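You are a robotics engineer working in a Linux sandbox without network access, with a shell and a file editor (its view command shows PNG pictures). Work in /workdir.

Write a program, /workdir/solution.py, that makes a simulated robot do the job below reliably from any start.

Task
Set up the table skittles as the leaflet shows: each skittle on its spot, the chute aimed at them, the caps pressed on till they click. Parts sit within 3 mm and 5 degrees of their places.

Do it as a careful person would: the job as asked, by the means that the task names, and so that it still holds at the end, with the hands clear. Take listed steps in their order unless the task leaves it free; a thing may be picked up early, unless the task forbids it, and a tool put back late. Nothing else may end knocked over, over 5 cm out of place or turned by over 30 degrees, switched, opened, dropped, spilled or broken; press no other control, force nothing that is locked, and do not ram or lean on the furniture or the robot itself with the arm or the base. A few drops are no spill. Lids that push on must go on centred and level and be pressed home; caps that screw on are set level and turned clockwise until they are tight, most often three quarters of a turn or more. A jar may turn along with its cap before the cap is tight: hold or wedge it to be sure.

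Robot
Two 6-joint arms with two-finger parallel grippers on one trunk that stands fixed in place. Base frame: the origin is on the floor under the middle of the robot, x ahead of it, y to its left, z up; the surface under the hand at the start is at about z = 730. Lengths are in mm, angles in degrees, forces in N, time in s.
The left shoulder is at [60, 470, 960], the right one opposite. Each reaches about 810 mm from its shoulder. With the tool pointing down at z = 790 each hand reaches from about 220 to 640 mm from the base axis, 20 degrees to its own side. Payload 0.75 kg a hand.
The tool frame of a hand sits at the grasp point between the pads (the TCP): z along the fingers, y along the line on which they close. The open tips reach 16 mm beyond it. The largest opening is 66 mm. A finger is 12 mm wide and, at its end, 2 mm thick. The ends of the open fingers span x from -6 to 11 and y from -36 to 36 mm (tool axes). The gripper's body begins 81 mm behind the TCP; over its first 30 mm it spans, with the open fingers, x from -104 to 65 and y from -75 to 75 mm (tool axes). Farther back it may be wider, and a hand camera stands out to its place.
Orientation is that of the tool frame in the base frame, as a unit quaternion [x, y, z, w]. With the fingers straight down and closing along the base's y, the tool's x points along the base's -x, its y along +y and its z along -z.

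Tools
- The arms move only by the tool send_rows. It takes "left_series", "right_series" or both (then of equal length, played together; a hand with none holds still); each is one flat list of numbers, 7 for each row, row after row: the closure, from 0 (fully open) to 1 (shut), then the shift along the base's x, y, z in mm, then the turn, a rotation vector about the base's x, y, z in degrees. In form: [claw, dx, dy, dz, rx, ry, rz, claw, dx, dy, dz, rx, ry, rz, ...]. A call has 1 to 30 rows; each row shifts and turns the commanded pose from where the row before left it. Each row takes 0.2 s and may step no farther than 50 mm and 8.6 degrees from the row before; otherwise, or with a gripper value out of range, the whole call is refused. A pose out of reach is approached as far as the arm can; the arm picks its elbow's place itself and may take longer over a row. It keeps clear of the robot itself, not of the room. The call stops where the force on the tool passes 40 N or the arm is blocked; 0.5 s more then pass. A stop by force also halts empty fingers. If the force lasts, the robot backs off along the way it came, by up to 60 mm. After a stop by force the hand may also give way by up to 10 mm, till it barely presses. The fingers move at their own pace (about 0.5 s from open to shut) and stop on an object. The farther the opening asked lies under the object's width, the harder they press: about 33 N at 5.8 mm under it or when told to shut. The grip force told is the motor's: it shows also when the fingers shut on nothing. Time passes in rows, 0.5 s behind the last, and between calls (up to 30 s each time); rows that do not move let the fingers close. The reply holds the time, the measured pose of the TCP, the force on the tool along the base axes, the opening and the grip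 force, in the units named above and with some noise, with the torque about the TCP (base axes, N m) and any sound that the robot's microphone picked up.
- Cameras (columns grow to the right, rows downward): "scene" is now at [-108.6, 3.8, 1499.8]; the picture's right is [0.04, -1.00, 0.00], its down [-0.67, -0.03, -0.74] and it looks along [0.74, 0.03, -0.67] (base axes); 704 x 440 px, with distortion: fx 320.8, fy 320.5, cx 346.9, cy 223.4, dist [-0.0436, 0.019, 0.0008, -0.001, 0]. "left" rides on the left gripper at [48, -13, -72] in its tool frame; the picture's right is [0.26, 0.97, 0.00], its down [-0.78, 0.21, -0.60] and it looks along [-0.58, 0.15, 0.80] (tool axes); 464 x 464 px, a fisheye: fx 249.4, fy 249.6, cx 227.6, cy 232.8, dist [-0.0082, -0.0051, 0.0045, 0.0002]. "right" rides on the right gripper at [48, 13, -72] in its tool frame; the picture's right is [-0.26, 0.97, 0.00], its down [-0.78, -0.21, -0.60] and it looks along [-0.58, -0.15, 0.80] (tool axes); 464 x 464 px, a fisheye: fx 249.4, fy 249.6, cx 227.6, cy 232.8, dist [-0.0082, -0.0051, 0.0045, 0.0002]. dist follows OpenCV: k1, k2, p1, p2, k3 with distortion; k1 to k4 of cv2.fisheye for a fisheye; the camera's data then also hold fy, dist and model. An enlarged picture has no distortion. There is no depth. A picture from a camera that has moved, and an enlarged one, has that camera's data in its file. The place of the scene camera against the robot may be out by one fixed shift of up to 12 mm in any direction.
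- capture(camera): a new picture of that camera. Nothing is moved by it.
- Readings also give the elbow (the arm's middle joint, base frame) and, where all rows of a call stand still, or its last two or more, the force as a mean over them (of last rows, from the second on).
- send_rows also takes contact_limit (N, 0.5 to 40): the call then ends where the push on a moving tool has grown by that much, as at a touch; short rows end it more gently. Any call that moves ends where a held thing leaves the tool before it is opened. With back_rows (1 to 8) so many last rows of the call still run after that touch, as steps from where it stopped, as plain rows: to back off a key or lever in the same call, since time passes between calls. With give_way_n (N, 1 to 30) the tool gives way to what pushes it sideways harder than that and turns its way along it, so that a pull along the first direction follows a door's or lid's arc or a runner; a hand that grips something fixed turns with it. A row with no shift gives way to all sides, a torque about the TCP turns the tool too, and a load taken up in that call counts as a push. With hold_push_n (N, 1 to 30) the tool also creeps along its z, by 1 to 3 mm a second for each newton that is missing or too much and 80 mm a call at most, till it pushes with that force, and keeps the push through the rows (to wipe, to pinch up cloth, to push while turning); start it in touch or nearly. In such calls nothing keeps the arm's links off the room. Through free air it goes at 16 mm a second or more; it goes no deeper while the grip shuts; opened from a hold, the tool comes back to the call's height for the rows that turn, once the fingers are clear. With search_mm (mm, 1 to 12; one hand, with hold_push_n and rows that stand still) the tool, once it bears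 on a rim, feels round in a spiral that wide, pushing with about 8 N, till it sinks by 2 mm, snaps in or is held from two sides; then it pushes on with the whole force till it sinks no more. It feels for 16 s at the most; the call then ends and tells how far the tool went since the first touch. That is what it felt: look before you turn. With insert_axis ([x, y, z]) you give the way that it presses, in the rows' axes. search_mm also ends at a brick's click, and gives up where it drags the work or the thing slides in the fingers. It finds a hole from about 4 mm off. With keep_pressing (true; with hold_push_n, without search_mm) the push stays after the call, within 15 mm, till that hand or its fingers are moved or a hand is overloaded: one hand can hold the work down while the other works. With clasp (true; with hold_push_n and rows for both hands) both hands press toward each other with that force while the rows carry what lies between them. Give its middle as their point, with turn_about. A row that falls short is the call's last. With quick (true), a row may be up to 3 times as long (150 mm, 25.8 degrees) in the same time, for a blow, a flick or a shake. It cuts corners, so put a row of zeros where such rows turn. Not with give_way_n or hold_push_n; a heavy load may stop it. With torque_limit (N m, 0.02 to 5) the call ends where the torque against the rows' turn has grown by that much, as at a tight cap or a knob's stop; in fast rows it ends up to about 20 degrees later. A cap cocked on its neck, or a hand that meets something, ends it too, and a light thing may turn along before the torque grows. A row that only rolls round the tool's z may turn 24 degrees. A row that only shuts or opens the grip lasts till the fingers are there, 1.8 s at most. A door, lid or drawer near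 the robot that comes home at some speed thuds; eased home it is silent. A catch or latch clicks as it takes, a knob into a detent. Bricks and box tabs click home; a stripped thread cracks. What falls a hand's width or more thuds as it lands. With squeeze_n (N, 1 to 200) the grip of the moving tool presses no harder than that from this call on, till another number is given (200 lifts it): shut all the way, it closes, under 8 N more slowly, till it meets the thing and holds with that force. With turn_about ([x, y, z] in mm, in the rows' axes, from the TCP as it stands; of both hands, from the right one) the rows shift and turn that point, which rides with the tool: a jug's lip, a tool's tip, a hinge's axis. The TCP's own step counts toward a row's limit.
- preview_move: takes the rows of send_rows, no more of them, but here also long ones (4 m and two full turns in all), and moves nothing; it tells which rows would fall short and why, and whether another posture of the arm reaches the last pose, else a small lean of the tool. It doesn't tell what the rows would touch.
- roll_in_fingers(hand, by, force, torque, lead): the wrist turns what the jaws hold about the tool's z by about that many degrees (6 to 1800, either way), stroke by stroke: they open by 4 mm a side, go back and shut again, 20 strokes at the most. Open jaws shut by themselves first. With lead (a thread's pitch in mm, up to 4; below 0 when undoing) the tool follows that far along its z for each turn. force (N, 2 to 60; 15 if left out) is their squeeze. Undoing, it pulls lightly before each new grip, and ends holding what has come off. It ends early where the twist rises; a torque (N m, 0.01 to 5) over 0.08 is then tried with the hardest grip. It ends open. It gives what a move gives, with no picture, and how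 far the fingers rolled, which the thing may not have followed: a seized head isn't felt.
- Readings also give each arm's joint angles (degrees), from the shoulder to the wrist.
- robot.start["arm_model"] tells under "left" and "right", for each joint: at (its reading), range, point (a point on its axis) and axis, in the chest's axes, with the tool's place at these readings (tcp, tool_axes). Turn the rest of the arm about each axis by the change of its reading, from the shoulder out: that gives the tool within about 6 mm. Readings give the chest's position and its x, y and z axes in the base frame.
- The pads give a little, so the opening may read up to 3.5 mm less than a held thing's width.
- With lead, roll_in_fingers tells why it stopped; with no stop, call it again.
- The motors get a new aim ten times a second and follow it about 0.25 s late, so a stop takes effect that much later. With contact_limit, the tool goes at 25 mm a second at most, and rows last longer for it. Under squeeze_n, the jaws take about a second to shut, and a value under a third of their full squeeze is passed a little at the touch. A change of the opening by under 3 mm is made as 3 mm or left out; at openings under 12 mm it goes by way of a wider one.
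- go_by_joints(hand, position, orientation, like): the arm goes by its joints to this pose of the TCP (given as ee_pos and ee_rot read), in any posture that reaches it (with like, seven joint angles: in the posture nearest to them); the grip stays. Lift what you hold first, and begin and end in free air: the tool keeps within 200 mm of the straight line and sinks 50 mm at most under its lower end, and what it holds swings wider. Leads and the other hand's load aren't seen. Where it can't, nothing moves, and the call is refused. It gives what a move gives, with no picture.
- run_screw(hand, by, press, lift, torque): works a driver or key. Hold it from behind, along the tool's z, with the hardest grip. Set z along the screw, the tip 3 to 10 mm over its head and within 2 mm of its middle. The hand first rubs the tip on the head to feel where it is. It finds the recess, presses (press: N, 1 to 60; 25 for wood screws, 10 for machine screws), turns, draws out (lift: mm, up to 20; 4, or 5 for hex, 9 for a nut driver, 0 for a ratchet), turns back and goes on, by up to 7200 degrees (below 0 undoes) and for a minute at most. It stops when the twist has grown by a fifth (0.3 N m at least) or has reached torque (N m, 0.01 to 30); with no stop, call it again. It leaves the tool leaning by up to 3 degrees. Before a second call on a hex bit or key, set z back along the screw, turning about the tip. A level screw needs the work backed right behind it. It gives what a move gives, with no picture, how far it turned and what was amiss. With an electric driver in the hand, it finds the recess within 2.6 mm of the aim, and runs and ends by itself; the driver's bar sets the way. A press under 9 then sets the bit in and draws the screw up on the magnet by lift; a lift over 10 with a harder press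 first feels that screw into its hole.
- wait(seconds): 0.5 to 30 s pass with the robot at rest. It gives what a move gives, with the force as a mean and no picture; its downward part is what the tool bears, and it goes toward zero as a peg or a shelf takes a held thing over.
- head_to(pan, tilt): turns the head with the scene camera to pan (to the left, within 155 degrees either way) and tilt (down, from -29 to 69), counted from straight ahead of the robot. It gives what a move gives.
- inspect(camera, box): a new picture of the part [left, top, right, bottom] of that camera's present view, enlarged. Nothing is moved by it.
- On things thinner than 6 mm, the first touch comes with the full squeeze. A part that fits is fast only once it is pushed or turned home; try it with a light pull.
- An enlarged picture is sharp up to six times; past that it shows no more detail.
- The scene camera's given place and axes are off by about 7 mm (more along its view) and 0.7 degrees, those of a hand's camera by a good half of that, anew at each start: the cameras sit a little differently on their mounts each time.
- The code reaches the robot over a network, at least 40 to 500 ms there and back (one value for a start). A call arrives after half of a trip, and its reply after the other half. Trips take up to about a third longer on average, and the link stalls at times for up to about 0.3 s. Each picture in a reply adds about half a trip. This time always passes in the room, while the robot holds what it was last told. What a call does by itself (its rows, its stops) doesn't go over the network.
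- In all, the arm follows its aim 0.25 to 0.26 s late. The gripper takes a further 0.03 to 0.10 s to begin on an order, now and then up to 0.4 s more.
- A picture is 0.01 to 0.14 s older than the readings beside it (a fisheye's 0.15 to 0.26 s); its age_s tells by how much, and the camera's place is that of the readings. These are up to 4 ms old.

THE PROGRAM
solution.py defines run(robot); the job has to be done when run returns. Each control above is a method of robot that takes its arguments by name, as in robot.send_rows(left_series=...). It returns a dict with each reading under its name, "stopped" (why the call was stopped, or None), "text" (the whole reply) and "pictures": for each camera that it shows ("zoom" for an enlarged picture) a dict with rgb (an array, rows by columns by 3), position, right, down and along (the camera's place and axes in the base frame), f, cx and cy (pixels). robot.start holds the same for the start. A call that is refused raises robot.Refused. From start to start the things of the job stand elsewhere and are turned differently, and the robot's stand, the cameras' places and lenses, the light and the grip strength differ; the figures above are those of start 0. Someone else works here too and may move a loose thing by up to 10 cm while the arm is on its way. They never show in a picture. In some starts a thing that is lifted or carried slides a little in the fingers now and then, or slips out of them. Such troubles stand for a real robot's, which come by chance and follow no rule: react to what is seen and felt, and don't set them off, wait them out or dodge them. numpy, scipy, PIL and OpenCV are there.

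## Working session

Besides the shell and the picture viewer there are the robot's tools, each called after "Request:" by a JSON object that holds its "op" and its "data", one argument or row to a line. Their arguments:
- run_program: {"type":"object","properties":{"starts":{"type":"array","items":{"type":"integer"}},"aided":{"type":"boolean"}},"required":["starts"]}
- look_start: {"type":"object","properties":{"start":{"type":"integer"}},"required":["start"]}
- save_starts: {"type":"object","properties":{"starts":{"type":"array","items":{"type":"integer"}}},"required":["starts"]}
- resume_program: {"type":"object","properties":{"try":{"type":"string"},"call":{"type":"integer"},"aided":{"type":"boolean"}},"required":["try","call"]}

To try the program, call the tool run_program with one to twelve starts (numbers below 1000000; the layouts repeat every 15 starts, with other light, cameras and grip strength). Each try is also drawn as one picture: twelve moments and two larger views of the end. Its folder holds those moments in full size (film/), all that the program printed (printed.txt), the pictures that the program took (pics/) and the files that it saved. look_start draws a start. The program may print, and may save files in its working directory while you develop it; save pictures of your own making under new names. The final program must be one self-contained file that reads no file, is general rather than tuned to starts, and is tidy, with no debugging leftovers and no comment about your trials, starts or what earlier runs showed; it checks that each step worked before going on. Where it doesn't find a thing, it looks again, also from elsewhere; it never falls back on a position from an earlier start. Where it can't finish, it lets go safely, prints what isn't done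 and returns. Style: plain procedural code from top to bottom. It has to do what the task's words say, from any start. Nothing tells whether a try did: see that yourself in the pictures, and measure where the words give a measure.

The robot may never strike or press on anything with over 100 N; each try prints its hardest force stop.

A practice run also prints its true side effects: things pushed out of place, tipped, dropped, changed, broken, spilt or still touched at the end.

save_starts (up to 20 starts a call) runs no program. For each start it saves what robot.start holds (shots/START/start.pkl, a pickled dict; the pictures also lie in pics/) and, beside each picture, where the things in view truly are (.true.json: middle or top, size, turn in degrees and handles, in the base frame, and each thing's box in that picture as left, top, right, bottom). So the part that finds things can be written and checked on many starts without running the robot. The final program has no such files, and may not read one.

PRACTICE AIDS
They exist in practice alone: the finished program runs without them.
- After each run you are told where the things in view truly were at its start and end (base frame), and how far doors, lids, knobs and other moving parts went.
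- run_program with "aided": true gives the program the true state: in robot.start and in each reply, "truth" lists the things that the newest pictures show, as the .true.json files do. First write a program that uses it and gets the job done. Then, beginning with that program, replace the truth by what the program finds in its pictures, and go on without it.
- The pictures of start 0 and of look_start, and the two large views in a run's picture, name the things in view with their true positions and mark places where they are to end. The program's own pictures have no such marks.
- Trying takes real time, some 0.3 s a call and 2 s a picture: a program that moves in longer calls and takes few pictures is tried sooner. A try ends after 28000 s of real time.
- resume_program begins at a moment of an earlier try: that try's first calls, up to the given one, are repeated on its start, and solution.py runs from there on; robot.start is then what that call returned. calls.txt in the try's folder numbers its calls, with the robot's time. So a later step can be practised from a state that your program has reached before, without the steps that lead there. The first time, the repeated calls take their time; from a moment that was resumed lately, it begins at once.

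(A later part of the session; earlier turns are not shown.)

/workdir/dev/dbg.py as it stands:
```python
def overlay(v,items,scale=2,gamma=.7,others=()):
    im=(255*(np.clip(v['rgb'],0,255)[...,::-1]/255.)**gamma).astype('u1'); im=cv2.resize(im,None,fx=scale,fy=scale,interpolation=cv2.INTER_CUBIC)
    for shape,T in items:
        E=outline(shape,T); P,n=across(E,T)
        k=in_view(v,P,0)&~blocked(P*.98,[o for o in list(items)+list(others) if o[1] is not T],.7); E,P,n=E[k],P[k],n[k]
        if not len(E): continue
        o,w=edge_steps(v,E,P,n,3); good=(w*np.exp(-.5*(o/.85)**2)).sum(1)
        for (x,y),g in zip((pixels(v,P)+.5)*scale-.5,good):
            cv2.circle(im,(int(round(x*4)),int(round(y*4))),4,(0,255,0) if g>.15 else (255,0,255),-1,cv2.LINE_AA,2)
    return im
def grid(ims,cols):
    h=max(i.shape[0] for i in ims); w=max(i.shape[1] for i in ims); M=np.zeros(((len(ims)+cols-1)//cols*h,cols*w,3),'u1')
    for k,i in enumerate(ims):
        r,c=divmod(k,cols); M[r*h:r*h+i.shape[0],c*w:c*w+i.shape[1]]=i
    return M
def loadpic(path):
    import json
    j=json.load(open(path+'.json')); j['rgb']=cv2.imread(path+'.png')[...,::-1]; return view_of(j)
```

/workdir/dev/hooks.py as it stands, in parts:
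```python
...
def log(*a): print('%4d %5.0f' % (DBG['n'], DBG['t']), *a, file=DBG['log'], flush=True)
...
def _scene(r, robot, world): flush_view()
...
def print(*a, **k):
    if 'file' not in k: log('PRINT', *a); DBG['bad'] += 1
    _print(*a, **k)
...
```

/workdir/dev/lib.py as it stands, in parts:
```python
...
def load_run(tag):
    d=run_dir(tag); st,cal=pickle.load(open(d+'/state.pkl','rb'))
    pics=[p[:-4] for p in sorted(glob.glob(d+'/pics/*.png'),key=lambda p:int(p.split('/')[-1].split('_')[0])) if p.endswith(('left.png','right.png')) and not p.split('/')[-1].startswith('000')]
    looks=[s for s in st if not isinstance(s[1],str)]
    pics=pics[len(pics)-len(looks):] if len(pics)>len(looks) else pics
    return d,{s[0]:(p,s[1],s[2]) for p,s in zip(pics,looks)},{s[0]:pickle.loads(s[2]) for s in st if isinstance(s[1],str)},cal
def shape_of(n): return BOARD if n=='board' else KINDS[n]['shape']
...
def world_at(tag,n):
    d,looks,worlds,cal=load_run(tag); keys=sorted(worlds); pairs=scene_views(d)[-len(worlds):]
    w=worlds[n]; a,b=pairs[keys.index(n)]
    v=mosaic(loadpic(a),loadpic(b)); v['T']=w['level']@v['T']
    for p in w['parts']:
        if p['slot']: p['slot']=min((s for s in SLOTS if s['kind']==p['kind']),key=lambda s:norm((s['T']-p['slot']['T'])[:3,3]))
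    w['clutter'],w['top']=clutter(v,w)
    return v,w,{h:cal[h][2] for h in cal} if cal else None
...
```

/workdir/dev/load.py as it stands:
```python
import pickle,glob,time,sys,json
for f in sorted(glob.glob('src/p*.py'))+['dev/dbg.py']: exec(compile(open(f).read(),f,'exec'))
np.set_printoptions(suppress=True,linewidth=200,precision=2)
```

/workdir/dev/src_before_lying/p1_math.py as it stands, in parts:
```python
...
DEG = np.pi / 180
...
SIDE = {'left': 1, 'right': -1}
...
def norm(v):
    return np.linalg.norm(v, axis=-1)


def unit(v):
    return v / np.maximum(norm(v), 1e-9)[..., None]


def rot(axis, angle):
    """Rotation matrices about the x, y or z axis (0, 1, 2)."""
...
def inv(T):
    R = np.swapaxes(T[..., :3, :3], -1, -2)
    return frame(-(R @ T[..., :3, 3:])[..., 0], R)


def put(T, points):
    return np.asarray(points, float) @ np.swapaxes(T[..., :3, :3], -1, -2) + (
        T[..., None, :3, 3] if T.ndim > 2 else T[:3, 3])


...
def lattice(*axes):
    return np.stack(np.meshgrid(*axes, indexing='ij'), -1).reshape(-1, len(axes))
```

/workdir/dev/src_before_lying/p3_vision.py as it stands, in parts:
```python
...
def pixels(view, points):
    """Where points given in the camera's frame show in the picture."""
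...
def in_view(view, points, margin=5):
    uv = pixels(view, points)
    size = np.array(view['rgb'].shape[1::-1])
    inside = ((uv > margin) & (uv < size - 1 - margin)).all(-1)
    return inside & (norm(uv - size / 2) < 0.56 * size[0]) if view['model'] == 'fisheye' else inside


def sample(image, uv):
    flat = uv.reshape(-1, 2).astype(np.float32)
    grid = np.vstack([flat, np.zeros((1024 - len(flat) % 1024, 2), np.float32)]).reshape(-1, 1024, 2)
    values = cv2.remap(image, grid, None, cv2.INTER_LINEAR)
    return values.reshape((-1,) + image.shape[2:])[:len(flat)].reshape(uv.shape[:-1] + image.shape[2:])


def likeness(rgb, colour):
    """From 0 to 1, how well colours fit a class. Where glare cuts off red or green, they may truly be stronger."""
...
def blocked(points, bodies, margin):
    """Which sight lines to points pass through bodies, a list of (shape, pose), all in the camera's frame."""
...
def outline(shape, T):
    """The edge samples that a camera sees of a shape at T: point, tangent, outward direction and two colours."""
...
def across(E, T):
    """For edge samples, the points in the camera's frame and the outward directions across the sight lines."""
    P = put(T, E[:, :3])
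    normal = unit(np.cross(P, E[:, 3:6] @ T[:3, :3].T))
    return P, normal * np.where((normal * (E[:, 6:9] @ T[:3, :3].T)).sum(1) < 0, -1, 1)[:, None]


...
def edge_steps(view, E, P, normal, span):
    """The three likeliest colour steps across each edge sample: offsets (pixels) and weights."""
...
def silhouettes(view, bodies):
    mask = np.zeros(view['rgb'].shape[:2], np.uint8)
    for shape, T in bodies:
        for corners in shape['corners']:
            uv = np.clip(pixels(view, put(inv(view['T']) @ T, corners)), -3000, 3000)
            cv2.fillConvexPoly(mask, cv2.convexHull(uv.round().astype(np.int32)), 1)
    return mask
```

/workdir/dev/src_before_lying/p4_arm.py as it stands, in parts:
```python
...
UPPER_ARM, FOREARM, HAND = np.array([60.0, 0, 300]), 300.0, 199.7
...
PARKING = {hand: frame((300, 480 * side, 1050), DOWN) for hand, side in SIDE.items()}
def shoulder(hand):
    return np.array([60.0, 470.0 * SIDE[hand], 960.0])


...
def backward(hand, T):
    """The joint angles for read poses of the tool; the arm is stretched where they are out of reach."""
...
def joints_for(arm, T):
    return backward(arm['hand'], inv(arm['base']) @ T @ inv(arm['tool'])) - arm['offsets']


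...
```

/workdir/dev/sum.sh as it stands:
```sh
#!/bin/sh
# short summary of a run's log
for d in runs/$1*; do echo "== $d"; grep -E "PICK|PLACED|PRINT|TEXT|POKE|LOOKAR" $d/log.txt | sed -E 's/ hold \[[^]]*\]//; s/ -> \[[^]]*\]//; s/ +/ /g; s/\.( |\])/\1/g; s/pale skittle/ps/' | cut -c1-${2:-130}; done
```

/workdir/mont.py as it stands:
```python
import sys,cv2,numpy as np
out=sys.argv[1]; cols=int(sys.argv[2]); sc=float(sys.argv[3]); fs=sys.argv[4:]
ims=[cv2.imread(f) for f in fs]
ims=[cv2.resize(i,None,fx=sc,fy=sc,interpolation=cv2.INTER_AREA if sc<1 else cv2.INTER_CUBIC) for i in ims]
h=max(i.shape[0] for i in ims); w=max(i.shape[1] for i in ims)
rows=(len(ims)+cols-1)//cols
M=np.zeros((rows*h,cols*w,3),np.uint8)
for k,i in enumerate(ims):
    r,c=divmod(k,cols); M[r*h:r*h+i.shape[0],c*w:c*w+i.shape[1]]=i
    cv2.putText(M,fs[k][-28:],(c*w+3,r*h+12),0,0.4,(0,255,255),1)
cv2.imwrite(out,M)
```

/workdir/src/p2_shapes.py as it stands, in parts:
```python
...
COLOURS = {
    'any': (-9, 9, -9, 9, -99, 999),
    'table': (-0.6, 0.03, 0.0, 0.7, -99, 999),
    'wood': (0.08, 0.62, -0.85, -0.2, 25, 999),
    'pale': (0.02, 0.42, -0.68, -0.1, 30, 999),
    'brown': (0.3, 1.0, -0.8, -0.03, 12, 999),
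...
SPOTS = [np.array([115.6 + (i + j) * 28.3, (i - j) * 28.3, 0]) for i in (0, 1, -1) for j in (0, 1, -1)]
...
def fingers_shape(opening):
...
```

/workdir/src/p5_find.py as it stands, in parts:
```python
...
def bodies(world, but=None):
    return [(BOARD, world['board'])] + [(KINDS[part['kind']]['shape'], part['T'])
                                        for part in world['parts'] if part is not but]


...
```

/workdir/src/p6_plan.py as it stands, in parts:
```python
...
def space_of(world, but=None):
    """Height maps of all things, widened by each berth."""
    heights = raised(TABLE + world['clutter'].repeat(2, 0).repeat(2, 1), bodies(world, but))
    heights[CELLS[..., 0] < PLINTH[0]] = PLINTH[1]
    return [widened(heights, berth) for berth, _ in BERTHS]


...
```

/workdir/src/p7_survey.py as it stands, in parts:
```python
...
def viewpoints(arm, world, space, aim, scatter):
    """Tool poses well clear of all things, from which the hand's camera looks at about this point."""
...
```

```bash
cd /workdir; export OMP_NUM_THREADS=1 OPENBLAS_NUM_THREADS=1; cat > dev/t41.py <<'E'
exec(open('dev/lib.py').read())
for d in sorted(glob.glob('runs/02[01]*')):
    d,looks,worlds,cal=load_run(d)
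    for hand in cal:
        q=np.array([s[0] for s in cal[hand][0]])
        e=shoulder(hand)+(rot(2,q[:,0])@rot(1,q[:,1]))@UPPER_ARM
        print(d[5:],hand[0],'q1',(q[:,1]/DEG).round().min(),'elbow y',abs(e[:,1]).max().round(),'x',e[:,0].min().round())
print(backward('right',PARKING['right'])/DEG)
E
python dev/t41.py; python mont.py v/m.jpg 4 0.68 $(for i in 0 1 2 3 4 5 6 7 8 9 10 11 12 13 14; do ls runs/01[01]_start$i/pics/000_scene.png; done)
```

```text
020_start3 l q1 -0.0 elbow y 432.0 x 104.0
020_start3 r q1 -9.0 elbow y 463.0 x 69.0
020_start4 l q1 -1.0 elbow y 431.0 x 100.0
020_start4 r q1 -19.0 elbow y 504.0 x 33.0
020_start5 l q1 -7.0 elbow y 452.0 x 70.0
020_start5 r q1 -17.0 elbow y 489.0 x 37.0
020_start6 l q1 -4.0 elbow y 447.0 x 91.0
020_start6 r q1 -20.0 elbow y 512.0 x 21.0
020_start7 l q1 -5.0 elbow y 446.0 x 82.0
020_start7 r q1 -14.0 elbow y 477.0 x 50.0
020_start8 l q1 -2.0 elbow y 429.0 x 89.0
020_start8 r q1 -20.0 elbow y 507.0 x 32.0
021_start10 l q1 6.0 elbow y 399.0 x 101.0
021_start10 r q1 7.0 elbow y 454.0 x 90.0
021_start11 l q1 -1.0 elbow y 434.0 x 103.0
021_start11 r q1 -2.0 elbow y 471.0 x 97.0
021_start12 l q1 10.0 elbow y 432.0 x 120.0
021_start12 r q1 -25.0 elbow y 532.0 x 17.0
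021_start13 l q1 0.0 elbow y 427.0 x 103.0
021_start13 r q1 -13.0 elbow y 475.0 x 52.0
021_start14 l q1 -1.0 elbow y 432.0 x 103.0
021_start14 r q1 -7.0 elbow y 454.0 x 75.0
021_start18 l q1 1.0 elbow y 427.0 x 110.0
021_start18 r q1 -8.0 elbow y 459.0 x 70.0
021_start19 l q1 -1.0 elbow y 433.0 x 98.0
021_start19 r q1 -7.0 elbow y 466.0 x 78.0
021_start9 l q1 -5.0 elbow y 443.0 x 80.0
021_start9 r q1 -6.0 elbow y 462.0 x 80.0
[ -2.39 -22.55 114.53  -0.    88.02  -2.39]
```

View /workdir/v/m.jpg

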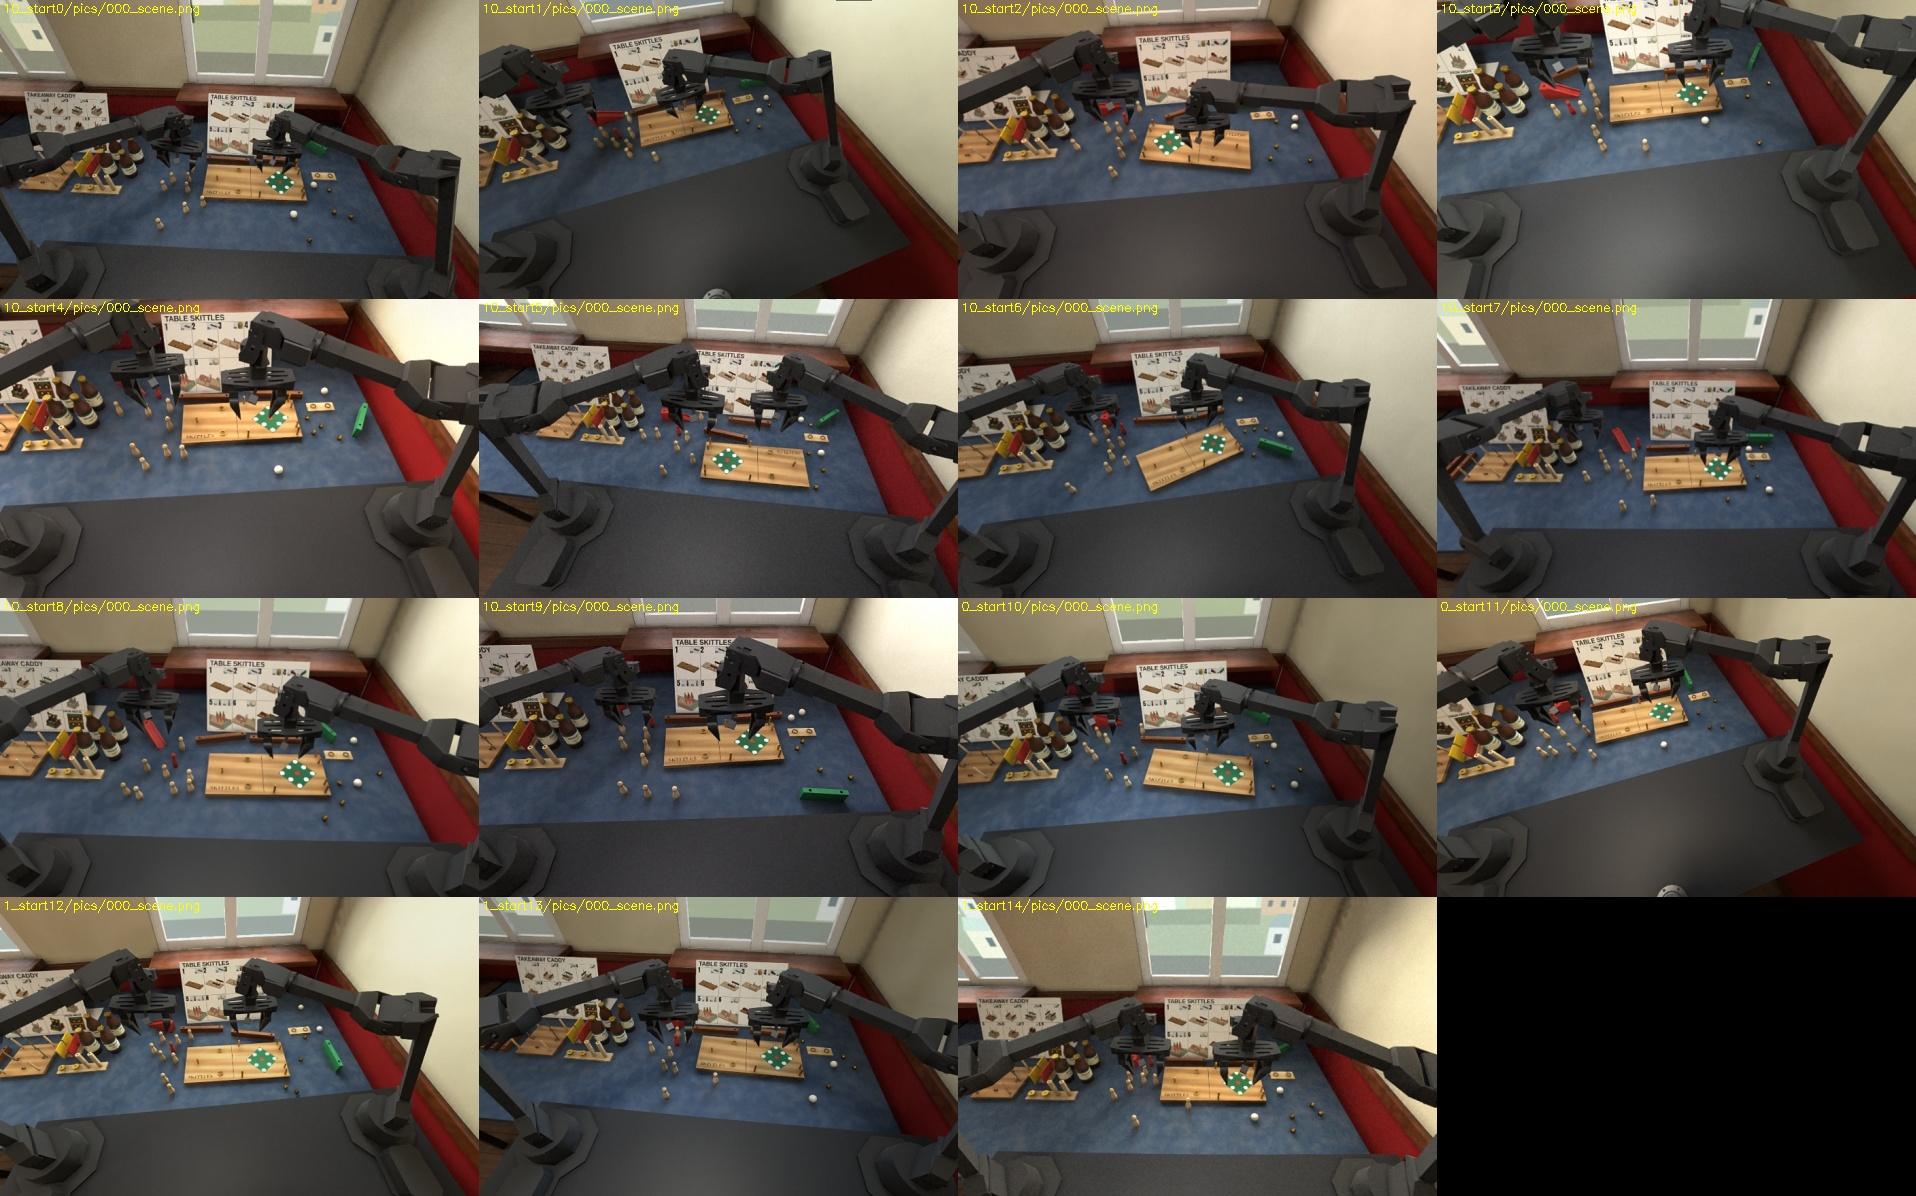

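```bash
cd /workdir; export OMP_NUM_THREADS=1 OPENBLAS_NUM_THREADS=1; cat > dev/t42.py <<'E'
exec(open('dev/lib.py').read())
v,w,arms=world_at('021_start10',88)
d,looks,worlds,cal=load_run('021_start10')
arm=arms['right']; visited=[backward('right',PARKING['right'])]+[s[0] for s in cal['right'][0]]
space=space_of(w)
poses=viewpoints(arm,w,space,put(w['board'],SPOTS[0]*0),w['board'][:3,0]*170)
gaps=norm((joints_for(arm,poses)[:,None]-visited)*[2,2,1.5,1,1,.5]).min(1)
for i in np.argsort(-gaps)[:4]:
    q=joints_for(arm,poses[i]); print(q/DEG,poses[i][:3,3],shoulder('right')+(rot(2,q[0])@rot(1,q[1]))@UPPER_ARM)
q=joints_for(arm,poses); print(np.percentile(q[:,1]/DEG,[0,5,25,50,100]))
E
python dev/t42.py; dev/sum.sh 021_start19 140 | tail -60
```

```text
[ 60.67 -34.73 146.59 -39.29  66.52 -28.3 ] [ 244.82 -364.44  968.41] [   0.43 -576.02 1240.73]
[  60.11   42.3    61.95  -35.54   71.66 -109.08] [433.96 -34.95 902.63] [ 182.72 -256.46 1141.49]
[ 46.37  -9.52 134.5   29.63  36.06 -16.53] [ 246.84 -187.47  920.16] [  66.58 -463.1  1265.79]
[ 47.27  10.17 116.07  38.34  37.51 -11.42] [ 296.08 -102.94  898.44] [ 136.03 -387.69 1244.68]
[-38.16  -9.5    9.09  22.06  49.52]
 263 656 PRINT the board is not where it was seen
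 276 682 PICK rail right [ 341.3 -299.5 745 ] tilt 8 tip 0 q [ 39 29 113 -8 44 -17] True
 287 710 PRINT the board is not where it was seen
 300 737 PICK rail right [ 341.7 -300.7 745 ] tilt 17 tip 0 q [ 39 30 114 -12 51 -15] True
 311 764 PRINT the board is not where it was seen
 324 790 PICK rail right [ 340.3 -299.6 745 ] tilt 17 tip 0 q [ 39 30 114 -11 51 -15] True
 335 817 PRINT the board is not where it was seen
 348 844 PICK rail right [ 342.7 -298.2 745 ] tilt 8 tip 0 q [ 39 30 113 -8 44 -17] True
 359 870 PRINT the board is not where it was seen
 372 898 PICK rail right [ 339.5 -301 745 ] tilt 17 tip 0 q [ 38 28 119 -12 49 -15] True
 399 942 PLACED rail [ 0.5 -1.3 0 ] yaw 0.1
 404 954 PICK cap right [ 531 -333.6 739.2] tilt 25 tip 0 q [ 26 54 68 -23 74 -41] True
 488 1066 PRINT the cap does not find its pins
 502 1095 PICK cap right [ 456.7 -342.4 739.2] tilt 25 tip 0 q [ 7 36 107 32 46 56] True
 540 1151 POKE
 558 1174 TEXT ['heard: snap'] None
 560 1176 PLACED cap [-0 -0.3 0 ] yaw -0.0
 565 1189 PICK cap right [ 486.9 -378.3 739.2] tilt 8 tip 0 q [13 40 94 -1 53 12] True
 593 1233 POKE
 608 1250 TEXT ['heard: snap'] None
 610 1253 PLACED cap [ 0.9 -1 0 ] yaw 0.0
 615 1264 PICK cap right [266.7 1.3 739.2] tilt 17 tip 0 q [62 55 64 13 69 56] True
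 637 1300 POKE
 646 1311 TEXT ['heard: snap'] None
 648 1314 PLACED cap [0.5 0.5 0 ] yaw -0.0
 653 1324 PICK cap right [ 426.4 -433.5 739.2] tilt 8 tip 0 q [ 12 30 115 -13 40 -40] True
 675 1360 POKE
 683 1371 TEXT ['heard: snap'] None
 685 1374 PLACED cap [0.8 0.2 0 ] yaw 0.0
 690 1382 PICK chute left [740 377.9 761.6] tilt 28 tip 22 q [-10 66 40 9 46 121] False
 706 1421 PICK chute left [309.8 0.5 761.6] tilt 17 tip 0 q [-56 42 85 -15 48 -99] True
 738 1471 PLACED chute [0.5 0.5 0 ] yaw 0.0
 743 1483 PICK back board right [ 495.5 -528.9 755 ] tilt 8 tip 0 q [ -4 28 111 -9 33 -150] True
 771 1531 PLACED back board [-0.4 -0.1 -0 ] yaw 0.1
 775 1538 PICK ps right [380.6 133.8 766 ] tilt 32 tip 0 q [ 68 61 46 -20 42 -148] True
 788 1575 PRINT the board is not where it was seen
 801 1602 PICK ps right [263.7 -4 766 ] tilt 8 tip 0 q [66 45 72 5 66 62] True
 820 1640 PLACED ps [-0.9 -0.1 0 ] yaw 0.0
 825 1652 PICK ps left [508.9 193 766 ] tilt 8 tip 0 q [-32 50 62 1 74 -27] False
 843 1691 PICK ps right [265.3 0.6 766 ] tilt 8 tip 0 q [66 46 70 5 67 62] True
 863 1729 PLACED ps [0.2 0.5 0 ] yaw 0.0
 868 1740 PICK ps left [602.9 200.6 766 ] tilt 8 tip 0 q [ -28 56 51 3 66 -158] False
 886 1785 PICK ps right [266.7 -1 766 ] tilt 8 tip 0 q [65 46 70 5 67 62] True
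 906 1822 PLACED ps [-0.1 -0.5 0 ] yaw 0.0
 911 1833 PICK ps right [385.8 190.8 766 ] tilt 45 tip 0 q [ 63 69 36 14 30 157] True
 927 1873 PRINT the board is not where it was seen
 939 1898 PICK ps right [265 1.3 766 ] tilt 8 tip 0 q [65 43 76 6 60 91] True
 952 1926 PRINT the board is not where it was seen
 965 1953 PICK ps right [338.9 -0.3 766 ] tilt 8 tip 0 q [59 54 55 4 75 57] True
 977 1980 PRINT the board is not where it was seen
 980 1989 TEXT ['stopped in row 30 (right hand): the held thing left the tool; the commanded pose is now the measured one'] stopped in row 3
 980 1989 PRINT the right arm was stopped: stopped in row 30 (right hand): the held thing left the tool; the commanded pose is now the measu
 985 2000 PICK ps right [269.5 -1 766 ] tilt 25 tip 0 q [58 45 77 25 62 74] True
 997 2027 PRINT the board is not where it was seen
1010 2056 PICK ps right [267.1 0.8 766 ] tilt 8 tip 0 q [65 46 69 5 67 62] True
1022 2082 PRINT the board is not where it was seen
1035 2109 PICK ps right [263.4 -1.7 766 ] tilt 25 tip 0 q [60 53 60 19 80 54] True
1049 2140 PRINT the board is not where it was seen
1062 2169 PICK ps right [264.1 -1.6 766 ] tilt 8 tip 0 q [66 46 71 5 66 62] True
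1074 2195 PRINT the board is not where it was seen
```

```bash
cd /workdir; export OMP_NUM_THREADS=1 OPENBLAS_NUM_THREADS=1; for r in 13 14 18 19; do echo == $r; grep -B1 "board is not where" runs/021_start$r/log.txt | grep "fit board" | tr -s ' ' | cut -c1-110 | head -12; done; python dev/see.py 021_start19 1.3 263 788 927 952 977 1074
```

```text
== 13
 600 1507 fit board share 0.42 sight 0.22 n 50 [-0.3 -0.2 0. ] [-0. 0. -0.]
 625 1570 fit board share 0.42 sight 0.22 n 50 [-0. -0.1 0.1] [-0. 0. -0.]
 660 1661 fit board share 0.40 sight 0.21 n 45 [ 0.2 -0.1 -0. ] [-0. 0. -0.1]
 685 1724 fit board share 0.42 sight 0.21 n 47 [0. 0.1 0. ] [-0. 0. 0.]
== 14
 769 1789 fit board share 0.42 sight 0.21 n 48 [-0.8 0.5 -0.1] [-0.1 -0. 0.1]
== 18
 162 414 fit board share 0.40 sight 0.29 n 58 [ 0.9 0.6 -0. ] [-0. 0. -0.1]
 229 522 fit board share 0.44 sight 0.25 n 57 [2.8 0.5 0.7] [ 0.1 0. -0. ]
 254 575 fit board share 0.38 sight 0.26 n 53 [1.4 0.3 0.9] [ 0.1 0.1 -0.2]
 278 626 fit board share 0.42 sight 0.31 n 65 [0.8 0.7 0.2] [ 0. 0. -0.1]
 854 1621 fit board share 0.31 sight 0.13 n 21 [-0.2 -0.2 -0.1] [ 0. 0. -0.]
 879 1673 fit board share 0.44 sight 0.20 n 47 [-0.3 -0.2 -0.1] [-0. 0. 0.]
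 906 1727 fit board share 0.38 sight 0.17 n 35 [-0.5 -0.3 -0.1] [-0. -0. 0.1]
1091 2088 fit board share 0.42 sight 0.21 n 50 [-0.6 0. -0.5] [-0.2 -0.2 0.2]
== 19
 166 440 fit board share 0.32 sight 0.35 n 62 [0.9 0.3 1. ] [ 0. 0.1 -0.3]
 191 495 fit board share 0.32 sight 0.37 n 63 [1.2 0.3 0.7] [ 0. 0.1 -0.2]
 215 549 fit board share 0.34 sight 0.37 n 70 [1.1 0.3 0.8] [ 0. 0.1 -0.3]
 239 602 fit board share 0.36 sight 0.34 n 66 [1.1 0.3 0.8] [ 0.1 0.1 -0.3]
 263 656 fit board share 0.30 sight 0.35 n 58 [1.1 0.1 1. ] [ 0.1 0.1 -0.2]
 287 710 fit board share 0.31 sight 0.30 n 51 [1.3 0.4 1.1] [-0.1 0.2 -0.3]
 311 764 fit board share 0.34 sight 0.33 n 61 [0.9 0.1 1.1] [ 0.1 0.1 -0.3]
 335 817 fit board share 0.39 sight 0.33 n 69 [1. 0.3 0.9] [ 0.1 0.1 -0.3]
 359 870 fit board share 0.29 sight 0.30 n 47 [1.3 0.3 1. ] [-0.1 0.2 -0.2]
 788 1575 fit board share 0.40 sight 0.32 n 70 [ 0.4 -0.1 -0.2] [-0.1 0. -0. ]
 927 1873 fit board share 0.42 sight 0.34 n 78 [ 0.4 -0.7 0.3] [0.1 0. 0. ]
 952 1926 fit board share 0.14 sight 0.24 n 19 [ 0.3 -0. 0.2] [0. 0. 0.]
```

View /workdir/v/see.jpg

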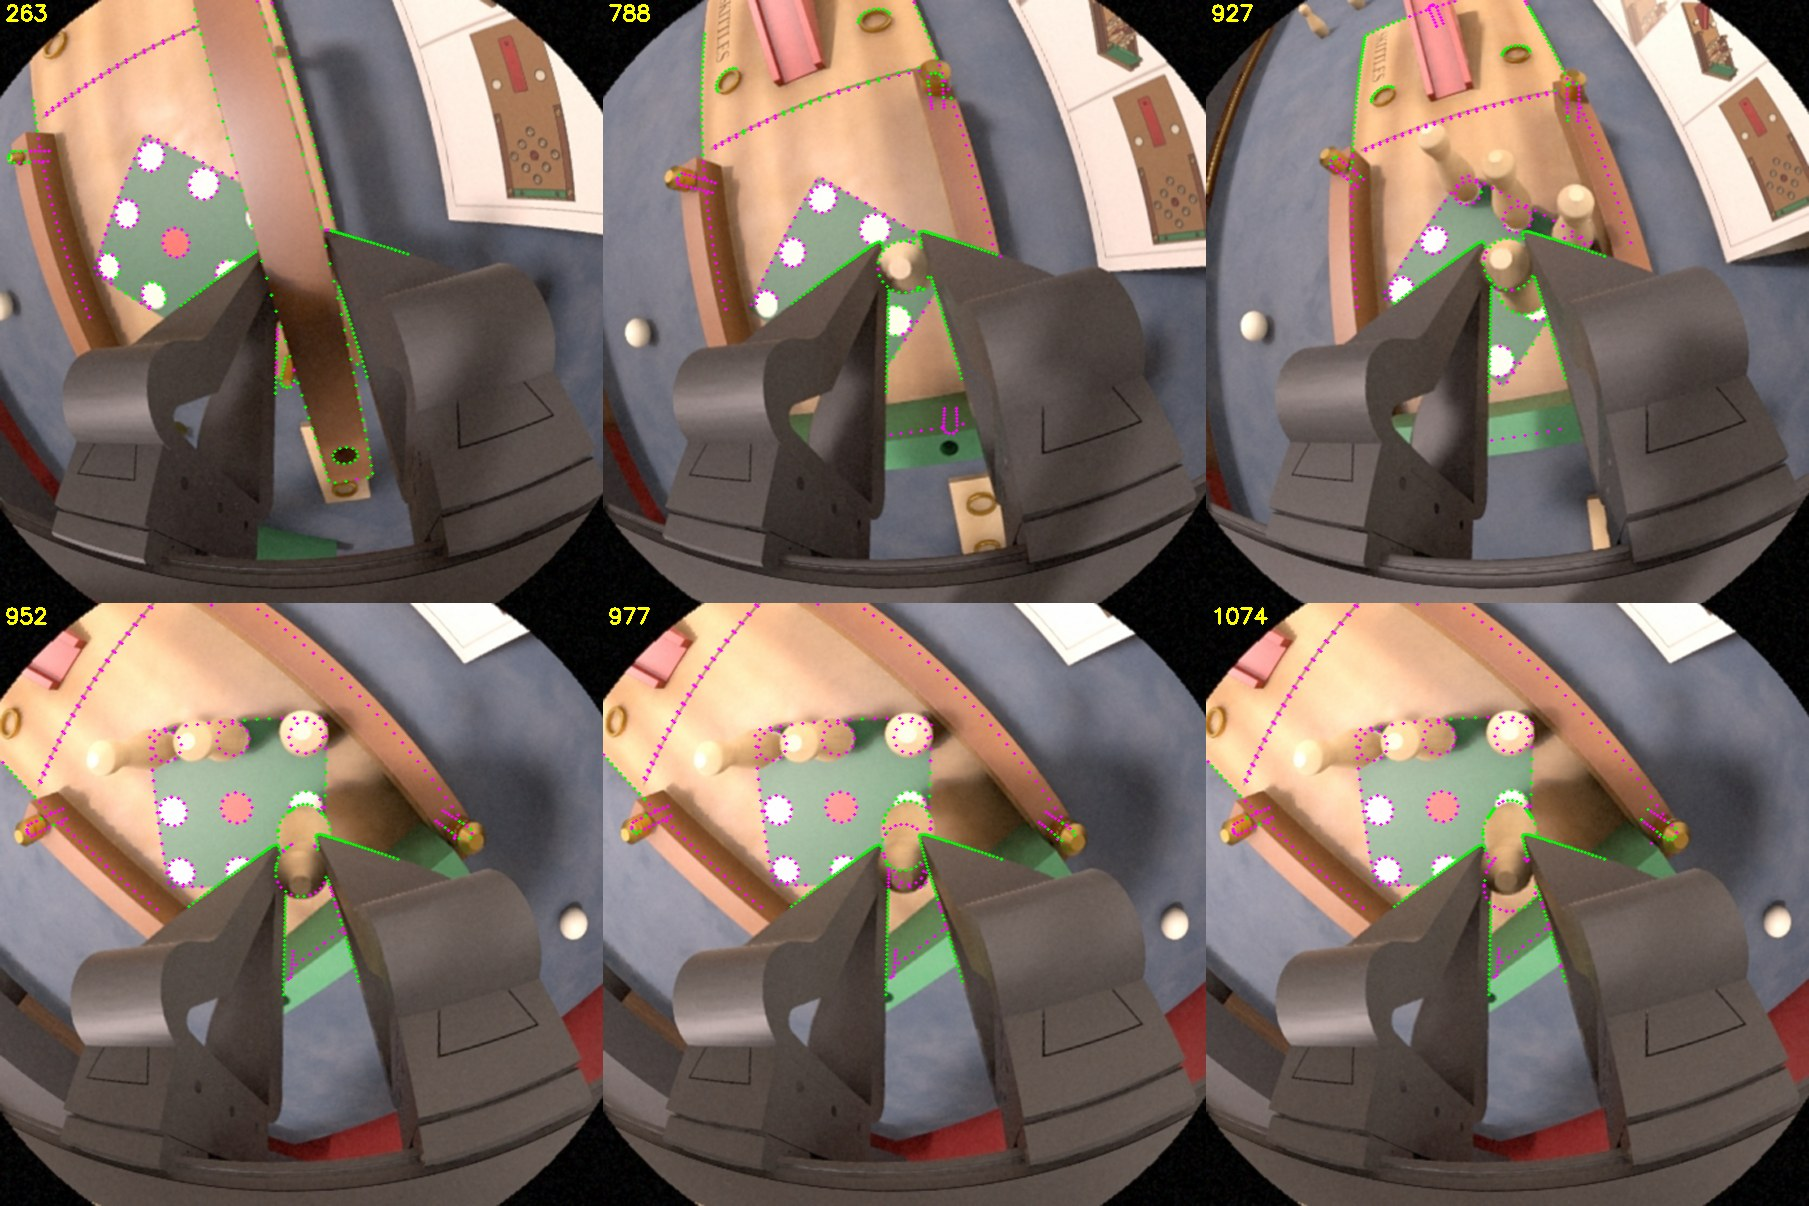

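```bash
cd /workdir; export OMP_NUM_THREADS=1 OPENBLAS_NUM_THREADS=1; cat > dev/t43.py <<'E'
exec(open('dev/lib.py').read())
G=np.array([SPOTS[0]+[a,b,0] for a,b in [(28.3,0),(-28.3,0),(0,28.3),(0,-28.3)]])
PTS={'green':G,'white':np.array(SPOTS[1:]),'red':np.array(SPOTS[:1]),'wood':np.array([[10,y,0] for y in (-50,0,50)]+[[50,y,0] for y in (-55,55)]+[[170,y,0] for y in (-55,55)]),'ink':np.array([[-14.4,y,0] for y in (-50,-30,30,50)])}
data={}
for d in sorted(glob.glob('runs/02[01]*')):
    d,looks,worlds,cal=load_run(d); keys=sorted(worlds)
    for n,(p,T,items) in looks.items():
        b=[it for it in items[1:] if it[0]=='board']
        if not b or n%2: continue
        w=worlds[max(k for k in keys if k<n)]
        if sum(bool(q['slot']) for q in w['parts'])>8: continue
        v=loadpic(p); Tb=b[-1][2]; others=[(fingers_shape(items[0][1]),items[0][2])]+[(shape_of(it[0]),it[2]) for it in items[1:] if it[0] not in('board','other')]+[(s,Tb@inv(w['board'])@A) for s,A in bodies(w)[1:]]
        key=(d[5:],p.split('_')[-1]); D=data.setdefault(key,{})
        for c,P in PTS.items():
            P=put(Tb,P); k=in_view(v,P)&~blocked(P*.98,others,3)&(put(inv(items[0][2]),P)[:,2]>16)
            uv=pixels(v,P[k]); 
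            if k.any(): D.setdefault(c,[]).extend(sample(v['rgb'],uv[uv[:,1]<250]) if (uv[:,1]<250).any() else [])
        F=put(items[0][2],np.array([[15,a*(items[0][1]/2+y),z] for a in(-1,1) for y,z in ((8,-20),(12,-25),(6,-12))]))
        D.setdefault('finger',[]).extend(sample(v['rgb'],pixels(v,F)))
pickle.dump(data,open('dev/cols.pkl','wb'))
for key,D in data.items():
    if key[1]=='left' : continue
    s=''
    for c in ('finger','green','red','wood','white'):
        a=np.array(D.get(c,[]))
        if len(a)<3: continue
        L=np.log(a+6); r,b=L[:,0]-L[:,1],L[:,2]-L[:,1]
        s+=' %s r%s b%s'%(c[:2],np.percentile(r,[50] if c in('finger','white') else [5,95]).round(2),np.percentile(b,[50] if c in('finger','white') else [5,95]).round(2))
    print(key[0][4:],s.replace('  ',' ').replace('0.','.'))
E
python dev/t43.py
```

```text
start3  fi r[.04] b[-.09] gr r[-.61 -.32] b[-.38 -.24] re r[.74 1.09] b[-.18 -.09] wo r[.19 .3 ] b[-.47 -.28] wh r[-.] b[-.]
start4  fi r[.09] b[-.11] gr r[-.73 -.46] b[-.47 -.32] re r[.59 .91] b[-.13 -.09] wo r[.1 .31] b[-.52 -.34] wh r[-.] b[-.]
start5  fi r[.04] b[-.03] gr r[-.74 -.4 ] b[-.36 -.25] re r[.81 1.13] b[-.16 -.09] wo r[.22 .31] b[-.42 -.27] wh r[-.] b[.]
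start6  fi r[.08] b[-.04] gr r[-.72 -.46] b[-.36 -.29] re r[.99 1.23] b[-.17 -.1 ] wo r[.23 .31] b[-.45 -.27] wh r[.] b[.]
start7  fi r[.03] b[-.02] gr r[-.79 -.63] b[-.37 -.29] re r[.91 1.13] b[-.14 -.08] wo r[.2 .27] b[-.44 -.31] wh r[-.01] b[.]
start8  fi r[.08] b[-.09] gr r[-.69 -.46] b[-.37 -.29] re r[.81 1.11] b[-.15 -.11] wo r[.19 .28] b[-.44 -.27] wh r[-.01] b[-.]
start10  fi r[.] b[-.] gr r[-.8 -.46] b[-.36 -.25] re r[.79 1.19] b[-.15 -.09] wo r[.17 .27] b[-.43 -.28] wh r[.] b[-.01]
start11  fi r[.07] b[-.07] gr r[-.74 -.4 ] b[-.44 -.35] re r[1. 1.2] b[-.21 -.17] wo r[.24 .33] b[-.53 -.38] wh r[-.] b[.]
start12  fi r[.08] b[-.09] gr r[-.75 -.48] b[-.41 -.36] re r[.58 1.08] b[-.2 -.08] wo r[.07 .26] b[-.43 -.31] wh r[-.02] b[.01]
start13  fi r[.05] b[-.06] gr r[-.7 -.34] b[-.34 -.23] re r[.43 .97] b[-.13 -.07] wo r[.11 .3 ] b[-.46 -.24] wh r[-.] b[-.]
start14  fi r[.1] b[-.13] gr r[-.68 -.47] b[-.47 -.37] re r[.95 1.12] b[-.22 -.19] wo r[.25 .33] b[-.54 -.34] wh r[.] b[-.]
start18  fi r[.1] b[-.07] gr r[-.51 -.24] b[-.36 -.24] re r[.86 1.18] b[-.18 -.11] wo r[.26 .35] b[-.46 -.3 ] wh r[.04] b[-.1]
start19  fi r[.2] b[-.11] gr r[-.56 -.18] b[-.44 -.22] re r[.89 1.4 ] b[-.24 -.07] wo r[.23 .43] b[-.5 -.21] wh r[-.] b[-.]
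start9  fi r[.04] b[.02] gr r[-.7 -.51] b[-.33 -.24] re r[.89 1.17] b[-.14 -.05] wo r[.23 .3 ] b[-.38 -.28] wh r[.01] b[.01]
```

```bash
cd /workdir; export OMP_NUM_THREADS=1 OPENBLAS_NUM_THREADS=1; cat > dev/t44.py <<'E'
exec(open('dev/lib.py').read())
def cast(v,mask):
    L=np.log(v['rgb'][mask>0]+6); return np.median(L-L[:,1:2],0)[[0,2]]
for d in sorted(glob.glob('runs/02[01]*')):
    d,looks,worlds,cal=load_run(d); s=d[5:]
    for hand in SIDE:
        arm=cal[hand][2]; v=loadpic(d+'/pics/000_'+hand); v['T']=arm['mount']
        c0=cast(v,silhouettes(v,[(fingers_shape(66),np.eye(4))])); cs=[]
        for n,(p,T,items) in list(looks.items())[::9]:
            if p.endswith(hand):
                v=loadpic(p); v['T']=arm['mount']; cs.append(cast(v,silhouettes(v,[(fingers_shape(items[0][1]),np.eye(4))])))
        s+=' %s %s %s sd %s'%(hand[0],c0,np.median(cs,0),np.std(cs,0))
    v=loadpic(d+'/pics/005_scene') if glob.glob(d+'/pics/005_scene*') else loadpic(sorted(glob.glob(d+'/pics/*_scene.png'))[1][:-4])
    uv=pixels(v,put(inv(v['T']),lattice(np.arange(80,181,10.),np.arange(-300,301,10.),[850]))); L=np.log(sample(v['rgb'],uv)+6)
    print(s.replace('  ',' ').replace('0.','.'),'scene',np.median(L-L[:,1:2],0)[[0,2]])
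E
python dev/t44.py
```

```text
020_start3 l [ .03 -.08] [ .06 -.1 ] sd [.05 .04] r [ .04 -.09] [ .03 -.07] sd [.03 .02] scene [-0.01 -0.01]
020_start4 l [ .04 -.07] [ .05 -.08] sd [.01 . ] r [ .1 -.11] [ .07 -.08] sd [.03 .03] scene [ 0.05 -0.01]
020_start5 l [ .07 -.05] [ .05 -.03] sd [.02 .03] r [ .04 -.04] [ .01 -.01] sd [.03 .02] scene [0.01 0.02]
020_start6 l [ .06 -.08] [ .04 -.06] sd [.01 .01] r [ .07 -.05] [ .05 -.02] sd [.02 .02] scene [-0.01  0.01]
020_start7 l [ .07 -.05] [ .05 -.02] sd [.01 .01] r [ .04 -.05] [.01 . ] sd [.01 .01] scene [-0.    0.04]
020_start8 l [ .08 -.06] [ .07 -.05] sd [.01 .02] r [ .06 -.07] [ .05 -.04] sd [.02 .03] scene [0. 0.]
021_start10 l [ .  -.01] [-.01 .01] sd [.02 .04] r [ .05 -.04] [ .01 -.01] sd [.01 .01] scene [-0.02  0.02]
021_start11 l [ .12 -.11] [ .1 -.09] sd [.03 .04] r [ .09 -.11] [ .06 -.07] sd [.04 .04] scene [ 0.04 -0.04]
021_start12 l [ .05 -.07] [ .01 -.05] sd [.04 .03] r [ .05 -.09] [ .05 -.09] sd [.03 .04] scene [ 0.01 -0.02]
021_start13 l [ .08 -.06] [ .06 -.02] sd [.03 .03] r [ .03 -.04] [ .01 -.01] sd [.04 .05] scene [-0.02  0.02]
021_start14 l [ .09 -.12] [ .06 -.09] sd [.02 .01] r [ .09 -.13] [ .06 -.1 ] sd [.03 .02] scene [ 0.01 -0.03]
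021_start18 l [ .09 -.08] [ .07 -.07] sd [.02 .01] r [ .06 -.07] [ .07 -.02] sd [.03 .03] scene [ 0.04 -0.05]
021_start19 l [ .09 -.05] [ .11 -.05] sd [.02 .01] r [ .2 -.11] [ .17 -.09] sd [.03 .02] scene [0.02 0.04]
021_start9 l [ .03 -.01] [ .03 -.02] sd [.02 .01] r [ .06 -.01] [.05 .01] sd [.02 .03] scene [0.02 0.04]
```

```bash
cd /workdir; export OMP_NUM_THREADS=1 OPENBLAS_NUM_THREADS=1; cat > dev/t45.py <<'E'
# collects inside/outside colours at matched edges in hand views
exec(open('dev/lib.py').read())
def cast(v,mask):
    L=np.log(v['rgb'][mask>0]+6); return np.median(L-L[:,1:2],0)
rows=[]; meta=[]
for d in sorted(glob.glob('runs/02[01]*')):
    d,looks,worlds,cal=load_run(d); keys=sorted(worlds); casts={}
    for hand in SIDE:
        v=loadpic(d+'/pics/000_'+hand); v['T']=cal[hand][2]['mount']; casts[hand]=cast(v,silhouettes(v,[(fingers_shape(66),np.eye(4))]))
    for n,(p,T,items) in looks.items():
        v=loadpic(p); w=worlds[max(k for k in keys if k<n)]
        last={}
        for it in items[1:]:
            if it[0]!='other' and (it[0] not in last or it[0]=='board'): last[it[0]]=it[2]
        B=last.get('board',inv(T)@w['board'])
        for name,A in last.items():
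            others=[(fingers_shape(items[0][1]),items[0][2])]+[(shape_of(k),X) for k,X in last.items() if k!=name and k!='board']
            others+=[(s,B@inv(w['board'])@X) for s,X in bodies(w)[1:] if name=='board' or s is not shape_of(name)]
            E=outline(shape_of(name),A); P,normal=across(E,A); k=in_view(v,P)&~blocked(P-2.5*unit(P),others,.7)
            if k.sum()<10: continue
            E,P,normal=E[k],P[k],normal[k]; E0=E.copy(); E0[:,9:]=0
            o,wt=edge_steps(v,E0,P,normal,3); g=wt*np.exp(-.5*(o/.85)**2); ok=g.sum(1)>.3
            if ok.mean()<.6: continue
            off=o[np.arange(len(o)),g.argmax(1)].round(); ray=unit(P)
            a,b=[sample(v['rgb'],pixels(v,ray+normal*(off+s)[:,None]/v['f'])) for s in (-2,2)]
            meta.append((d[5:],n,name,casts[p.split('_')[-1]])); rows.append(np.c_[E[:,9:],a,b][ok])
pickle.dump((meta,rows),open('dev/edgecols.pkl','wb')); print(len(rows))
E
time python dev/t45.py
cat > dev/t46.py <<'E'
exec(open('dev/load.py').read())
meta,rows=pickle.load(open('dev/edgecols.pkl','rb')); names=list(COLOURS)
res={}
for (d,n,name,c),R in zip(meta,rows):
    g=np.exp(np.array([.06,0,-.07])-c).astype('f4')
    for side in (0,1):
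        rgb=R[:,2+3*side:5+3*side].astype('f4'); bal=np.where(rgb>246,rgb,np.minimum(rgb*g,246))
        for k in np.unique(R[:,side]).astype(int):
            m=R[:,side]==k
            if k and m.sum()>=6: res.setdefault((name,'in out'.split()[side],names[k]),[]).append(((likeness(rgb[m],k)>.4).mean(),(likeness(bal[m],k)>.4).mean(),d,n,bal[m]))
for key,L in sorted(res.items()):
    a=np.array([l[:2] for l in L]); X=np.vstack([l[4] for l in L]); G=np.log(X+6)
    print(*key,len(L),'raw',np.percentile(a[:,0],[1,5,50]),'bal',np.percentile(a[:,1],[1,5,50]),'r',np.percentile(G[:,0]-G[:,1],[1,5,95,99]),'b',np.percentile(G[:,2]-G[:,1],[1,5,95,99]),'v',np.percentile(X.max(1),[1,99]).round())
E
python dev/t46.py | sed 's/  */ /g; s/0\././g'
```

```text
3898
back board in green 90 raw [.65 .67 .95] bal [.65 .67 .98] r [-.82 -.75 -.13 -. ] b [-.51 -.48 -.27 -.2 ] v [ 41. 221.]
back board out green 90 raw [.88 1. 1. ] bal [.99 1. 1. ] r [-.88 -.77 -.4 -.34] b [-.5 -.48 -.31 -.27] v [ 55. 223.]
ball in white 106 raw [.53 .57 1. ] bal [.53 .57 1. ] r [-.01 -. .22 .39] b [-.49 -.26 -.01 .01] v [ 46. 255.]
board in brass 1087 raw [.82 .95 1. ] bal [.81 .96 1. ] r [.11 .21 .54 .58] b [-1.73 -1.53 -.47 -.26] v [ 63. 241.]
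board in green 1397 raw [.04 .3 .77] bal [.11 .37 .78] r [-.68 -.6 -. .06] b [-.49 -.44 -.08 -.01] v [ 42. 255.]
board in ink 1114 raw [. . .5] bal [. . .54] r [.07 .13 .37 .43] b [-.6 -.53 -.26 -.16] v [ 93. 246.]
board in red 943 raw [. . 1.] bal [. . 1.] r [.27 .45 1.04 1.12] b [-.31 -.27 -.09 -.06] v [149. 249.]
board in white 1380 raw [.42 .67 1. ] bal [.47 .67 1. ] r [-.09 -.06 .07 .25] b [-.43 -.19 -. .01] v [ 93. 255.]
board in wood 1210 raw [.63 .89 1. ] bal [.66 .89 1. ] r [.01 .1 .33 .38] b [-.54 -.45 -.28 -.21] v [ 53. 254.]
board out green 1381 raw [.07 .27 .78] bal [.15 .5 .8 ] r [-.68 -.61 .12 .21] b [-.46 -.41 -.25 -.2 ] v [ 47. 234.]
board out wood 1521 raw [.46 .83 1. ] bal [.5 .8 1. ] r [-. .05 .3 .33] b [-.49 -.46 -.26 -.18] v [ 68. 255.]
cap in sheen 515 raw [.88 .97 1. ] bal [.89 .97 1. ] r [-.07 .06 .6 .86] b [-1.35 -1.21 -.21 -.04] v [ 9. 172.]
cap out dull 515 raw [.7 .87 1. ] bal [.67 .87 1. ] r [-.2 -.15 .45 .53] b [-.86 -.58 .17 .2 ] v [ 18. 198.]
chute in red 159 raw [.73 .88 1. ] bal [.7 .86 1. ] r [.46 .65 1.14 1.27] b [-.46 -.36 -.07 . ] v [ 51. 255.]
chute out red 159 raw [.83 .92 1. ] bal [.83 1. 1. ] r [.61 .68 1.1 1.15] b [-.25 -.23 -.09 -.07] v [ 78. 253.]
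pale skittle in pale 899 raw [.75 .88 1. ] bal [.73 .88 1. ] r [-.01 .01 .25 .29] b [-.51 -.44 -.14 -.01] v [ 45. 255.]
rail in brown 477 raw [.58 .68 .9 ] bal [.56 .68 .88] r [.14 .22 .46 .53] b [-.64 -.52 -.11 -.02] v [ 32. 252.]
rail out brown 430 raw [.44 .81 1. ] bal [.33 .58 1. ] r [.22 .29 .45 .49] b [-.77 -.47 -.2 -.14] v [ 46. 249.]
red skittle in red 104 raw [.42 .54 .95] bal [.43 .55 .95] r [.46 .55 1.1 1.17] b [-.44 -.35 .05 .09] v [ 45. 246.]
real	0m53.496s
user	0m50.013s
sys	0m1.769s
```

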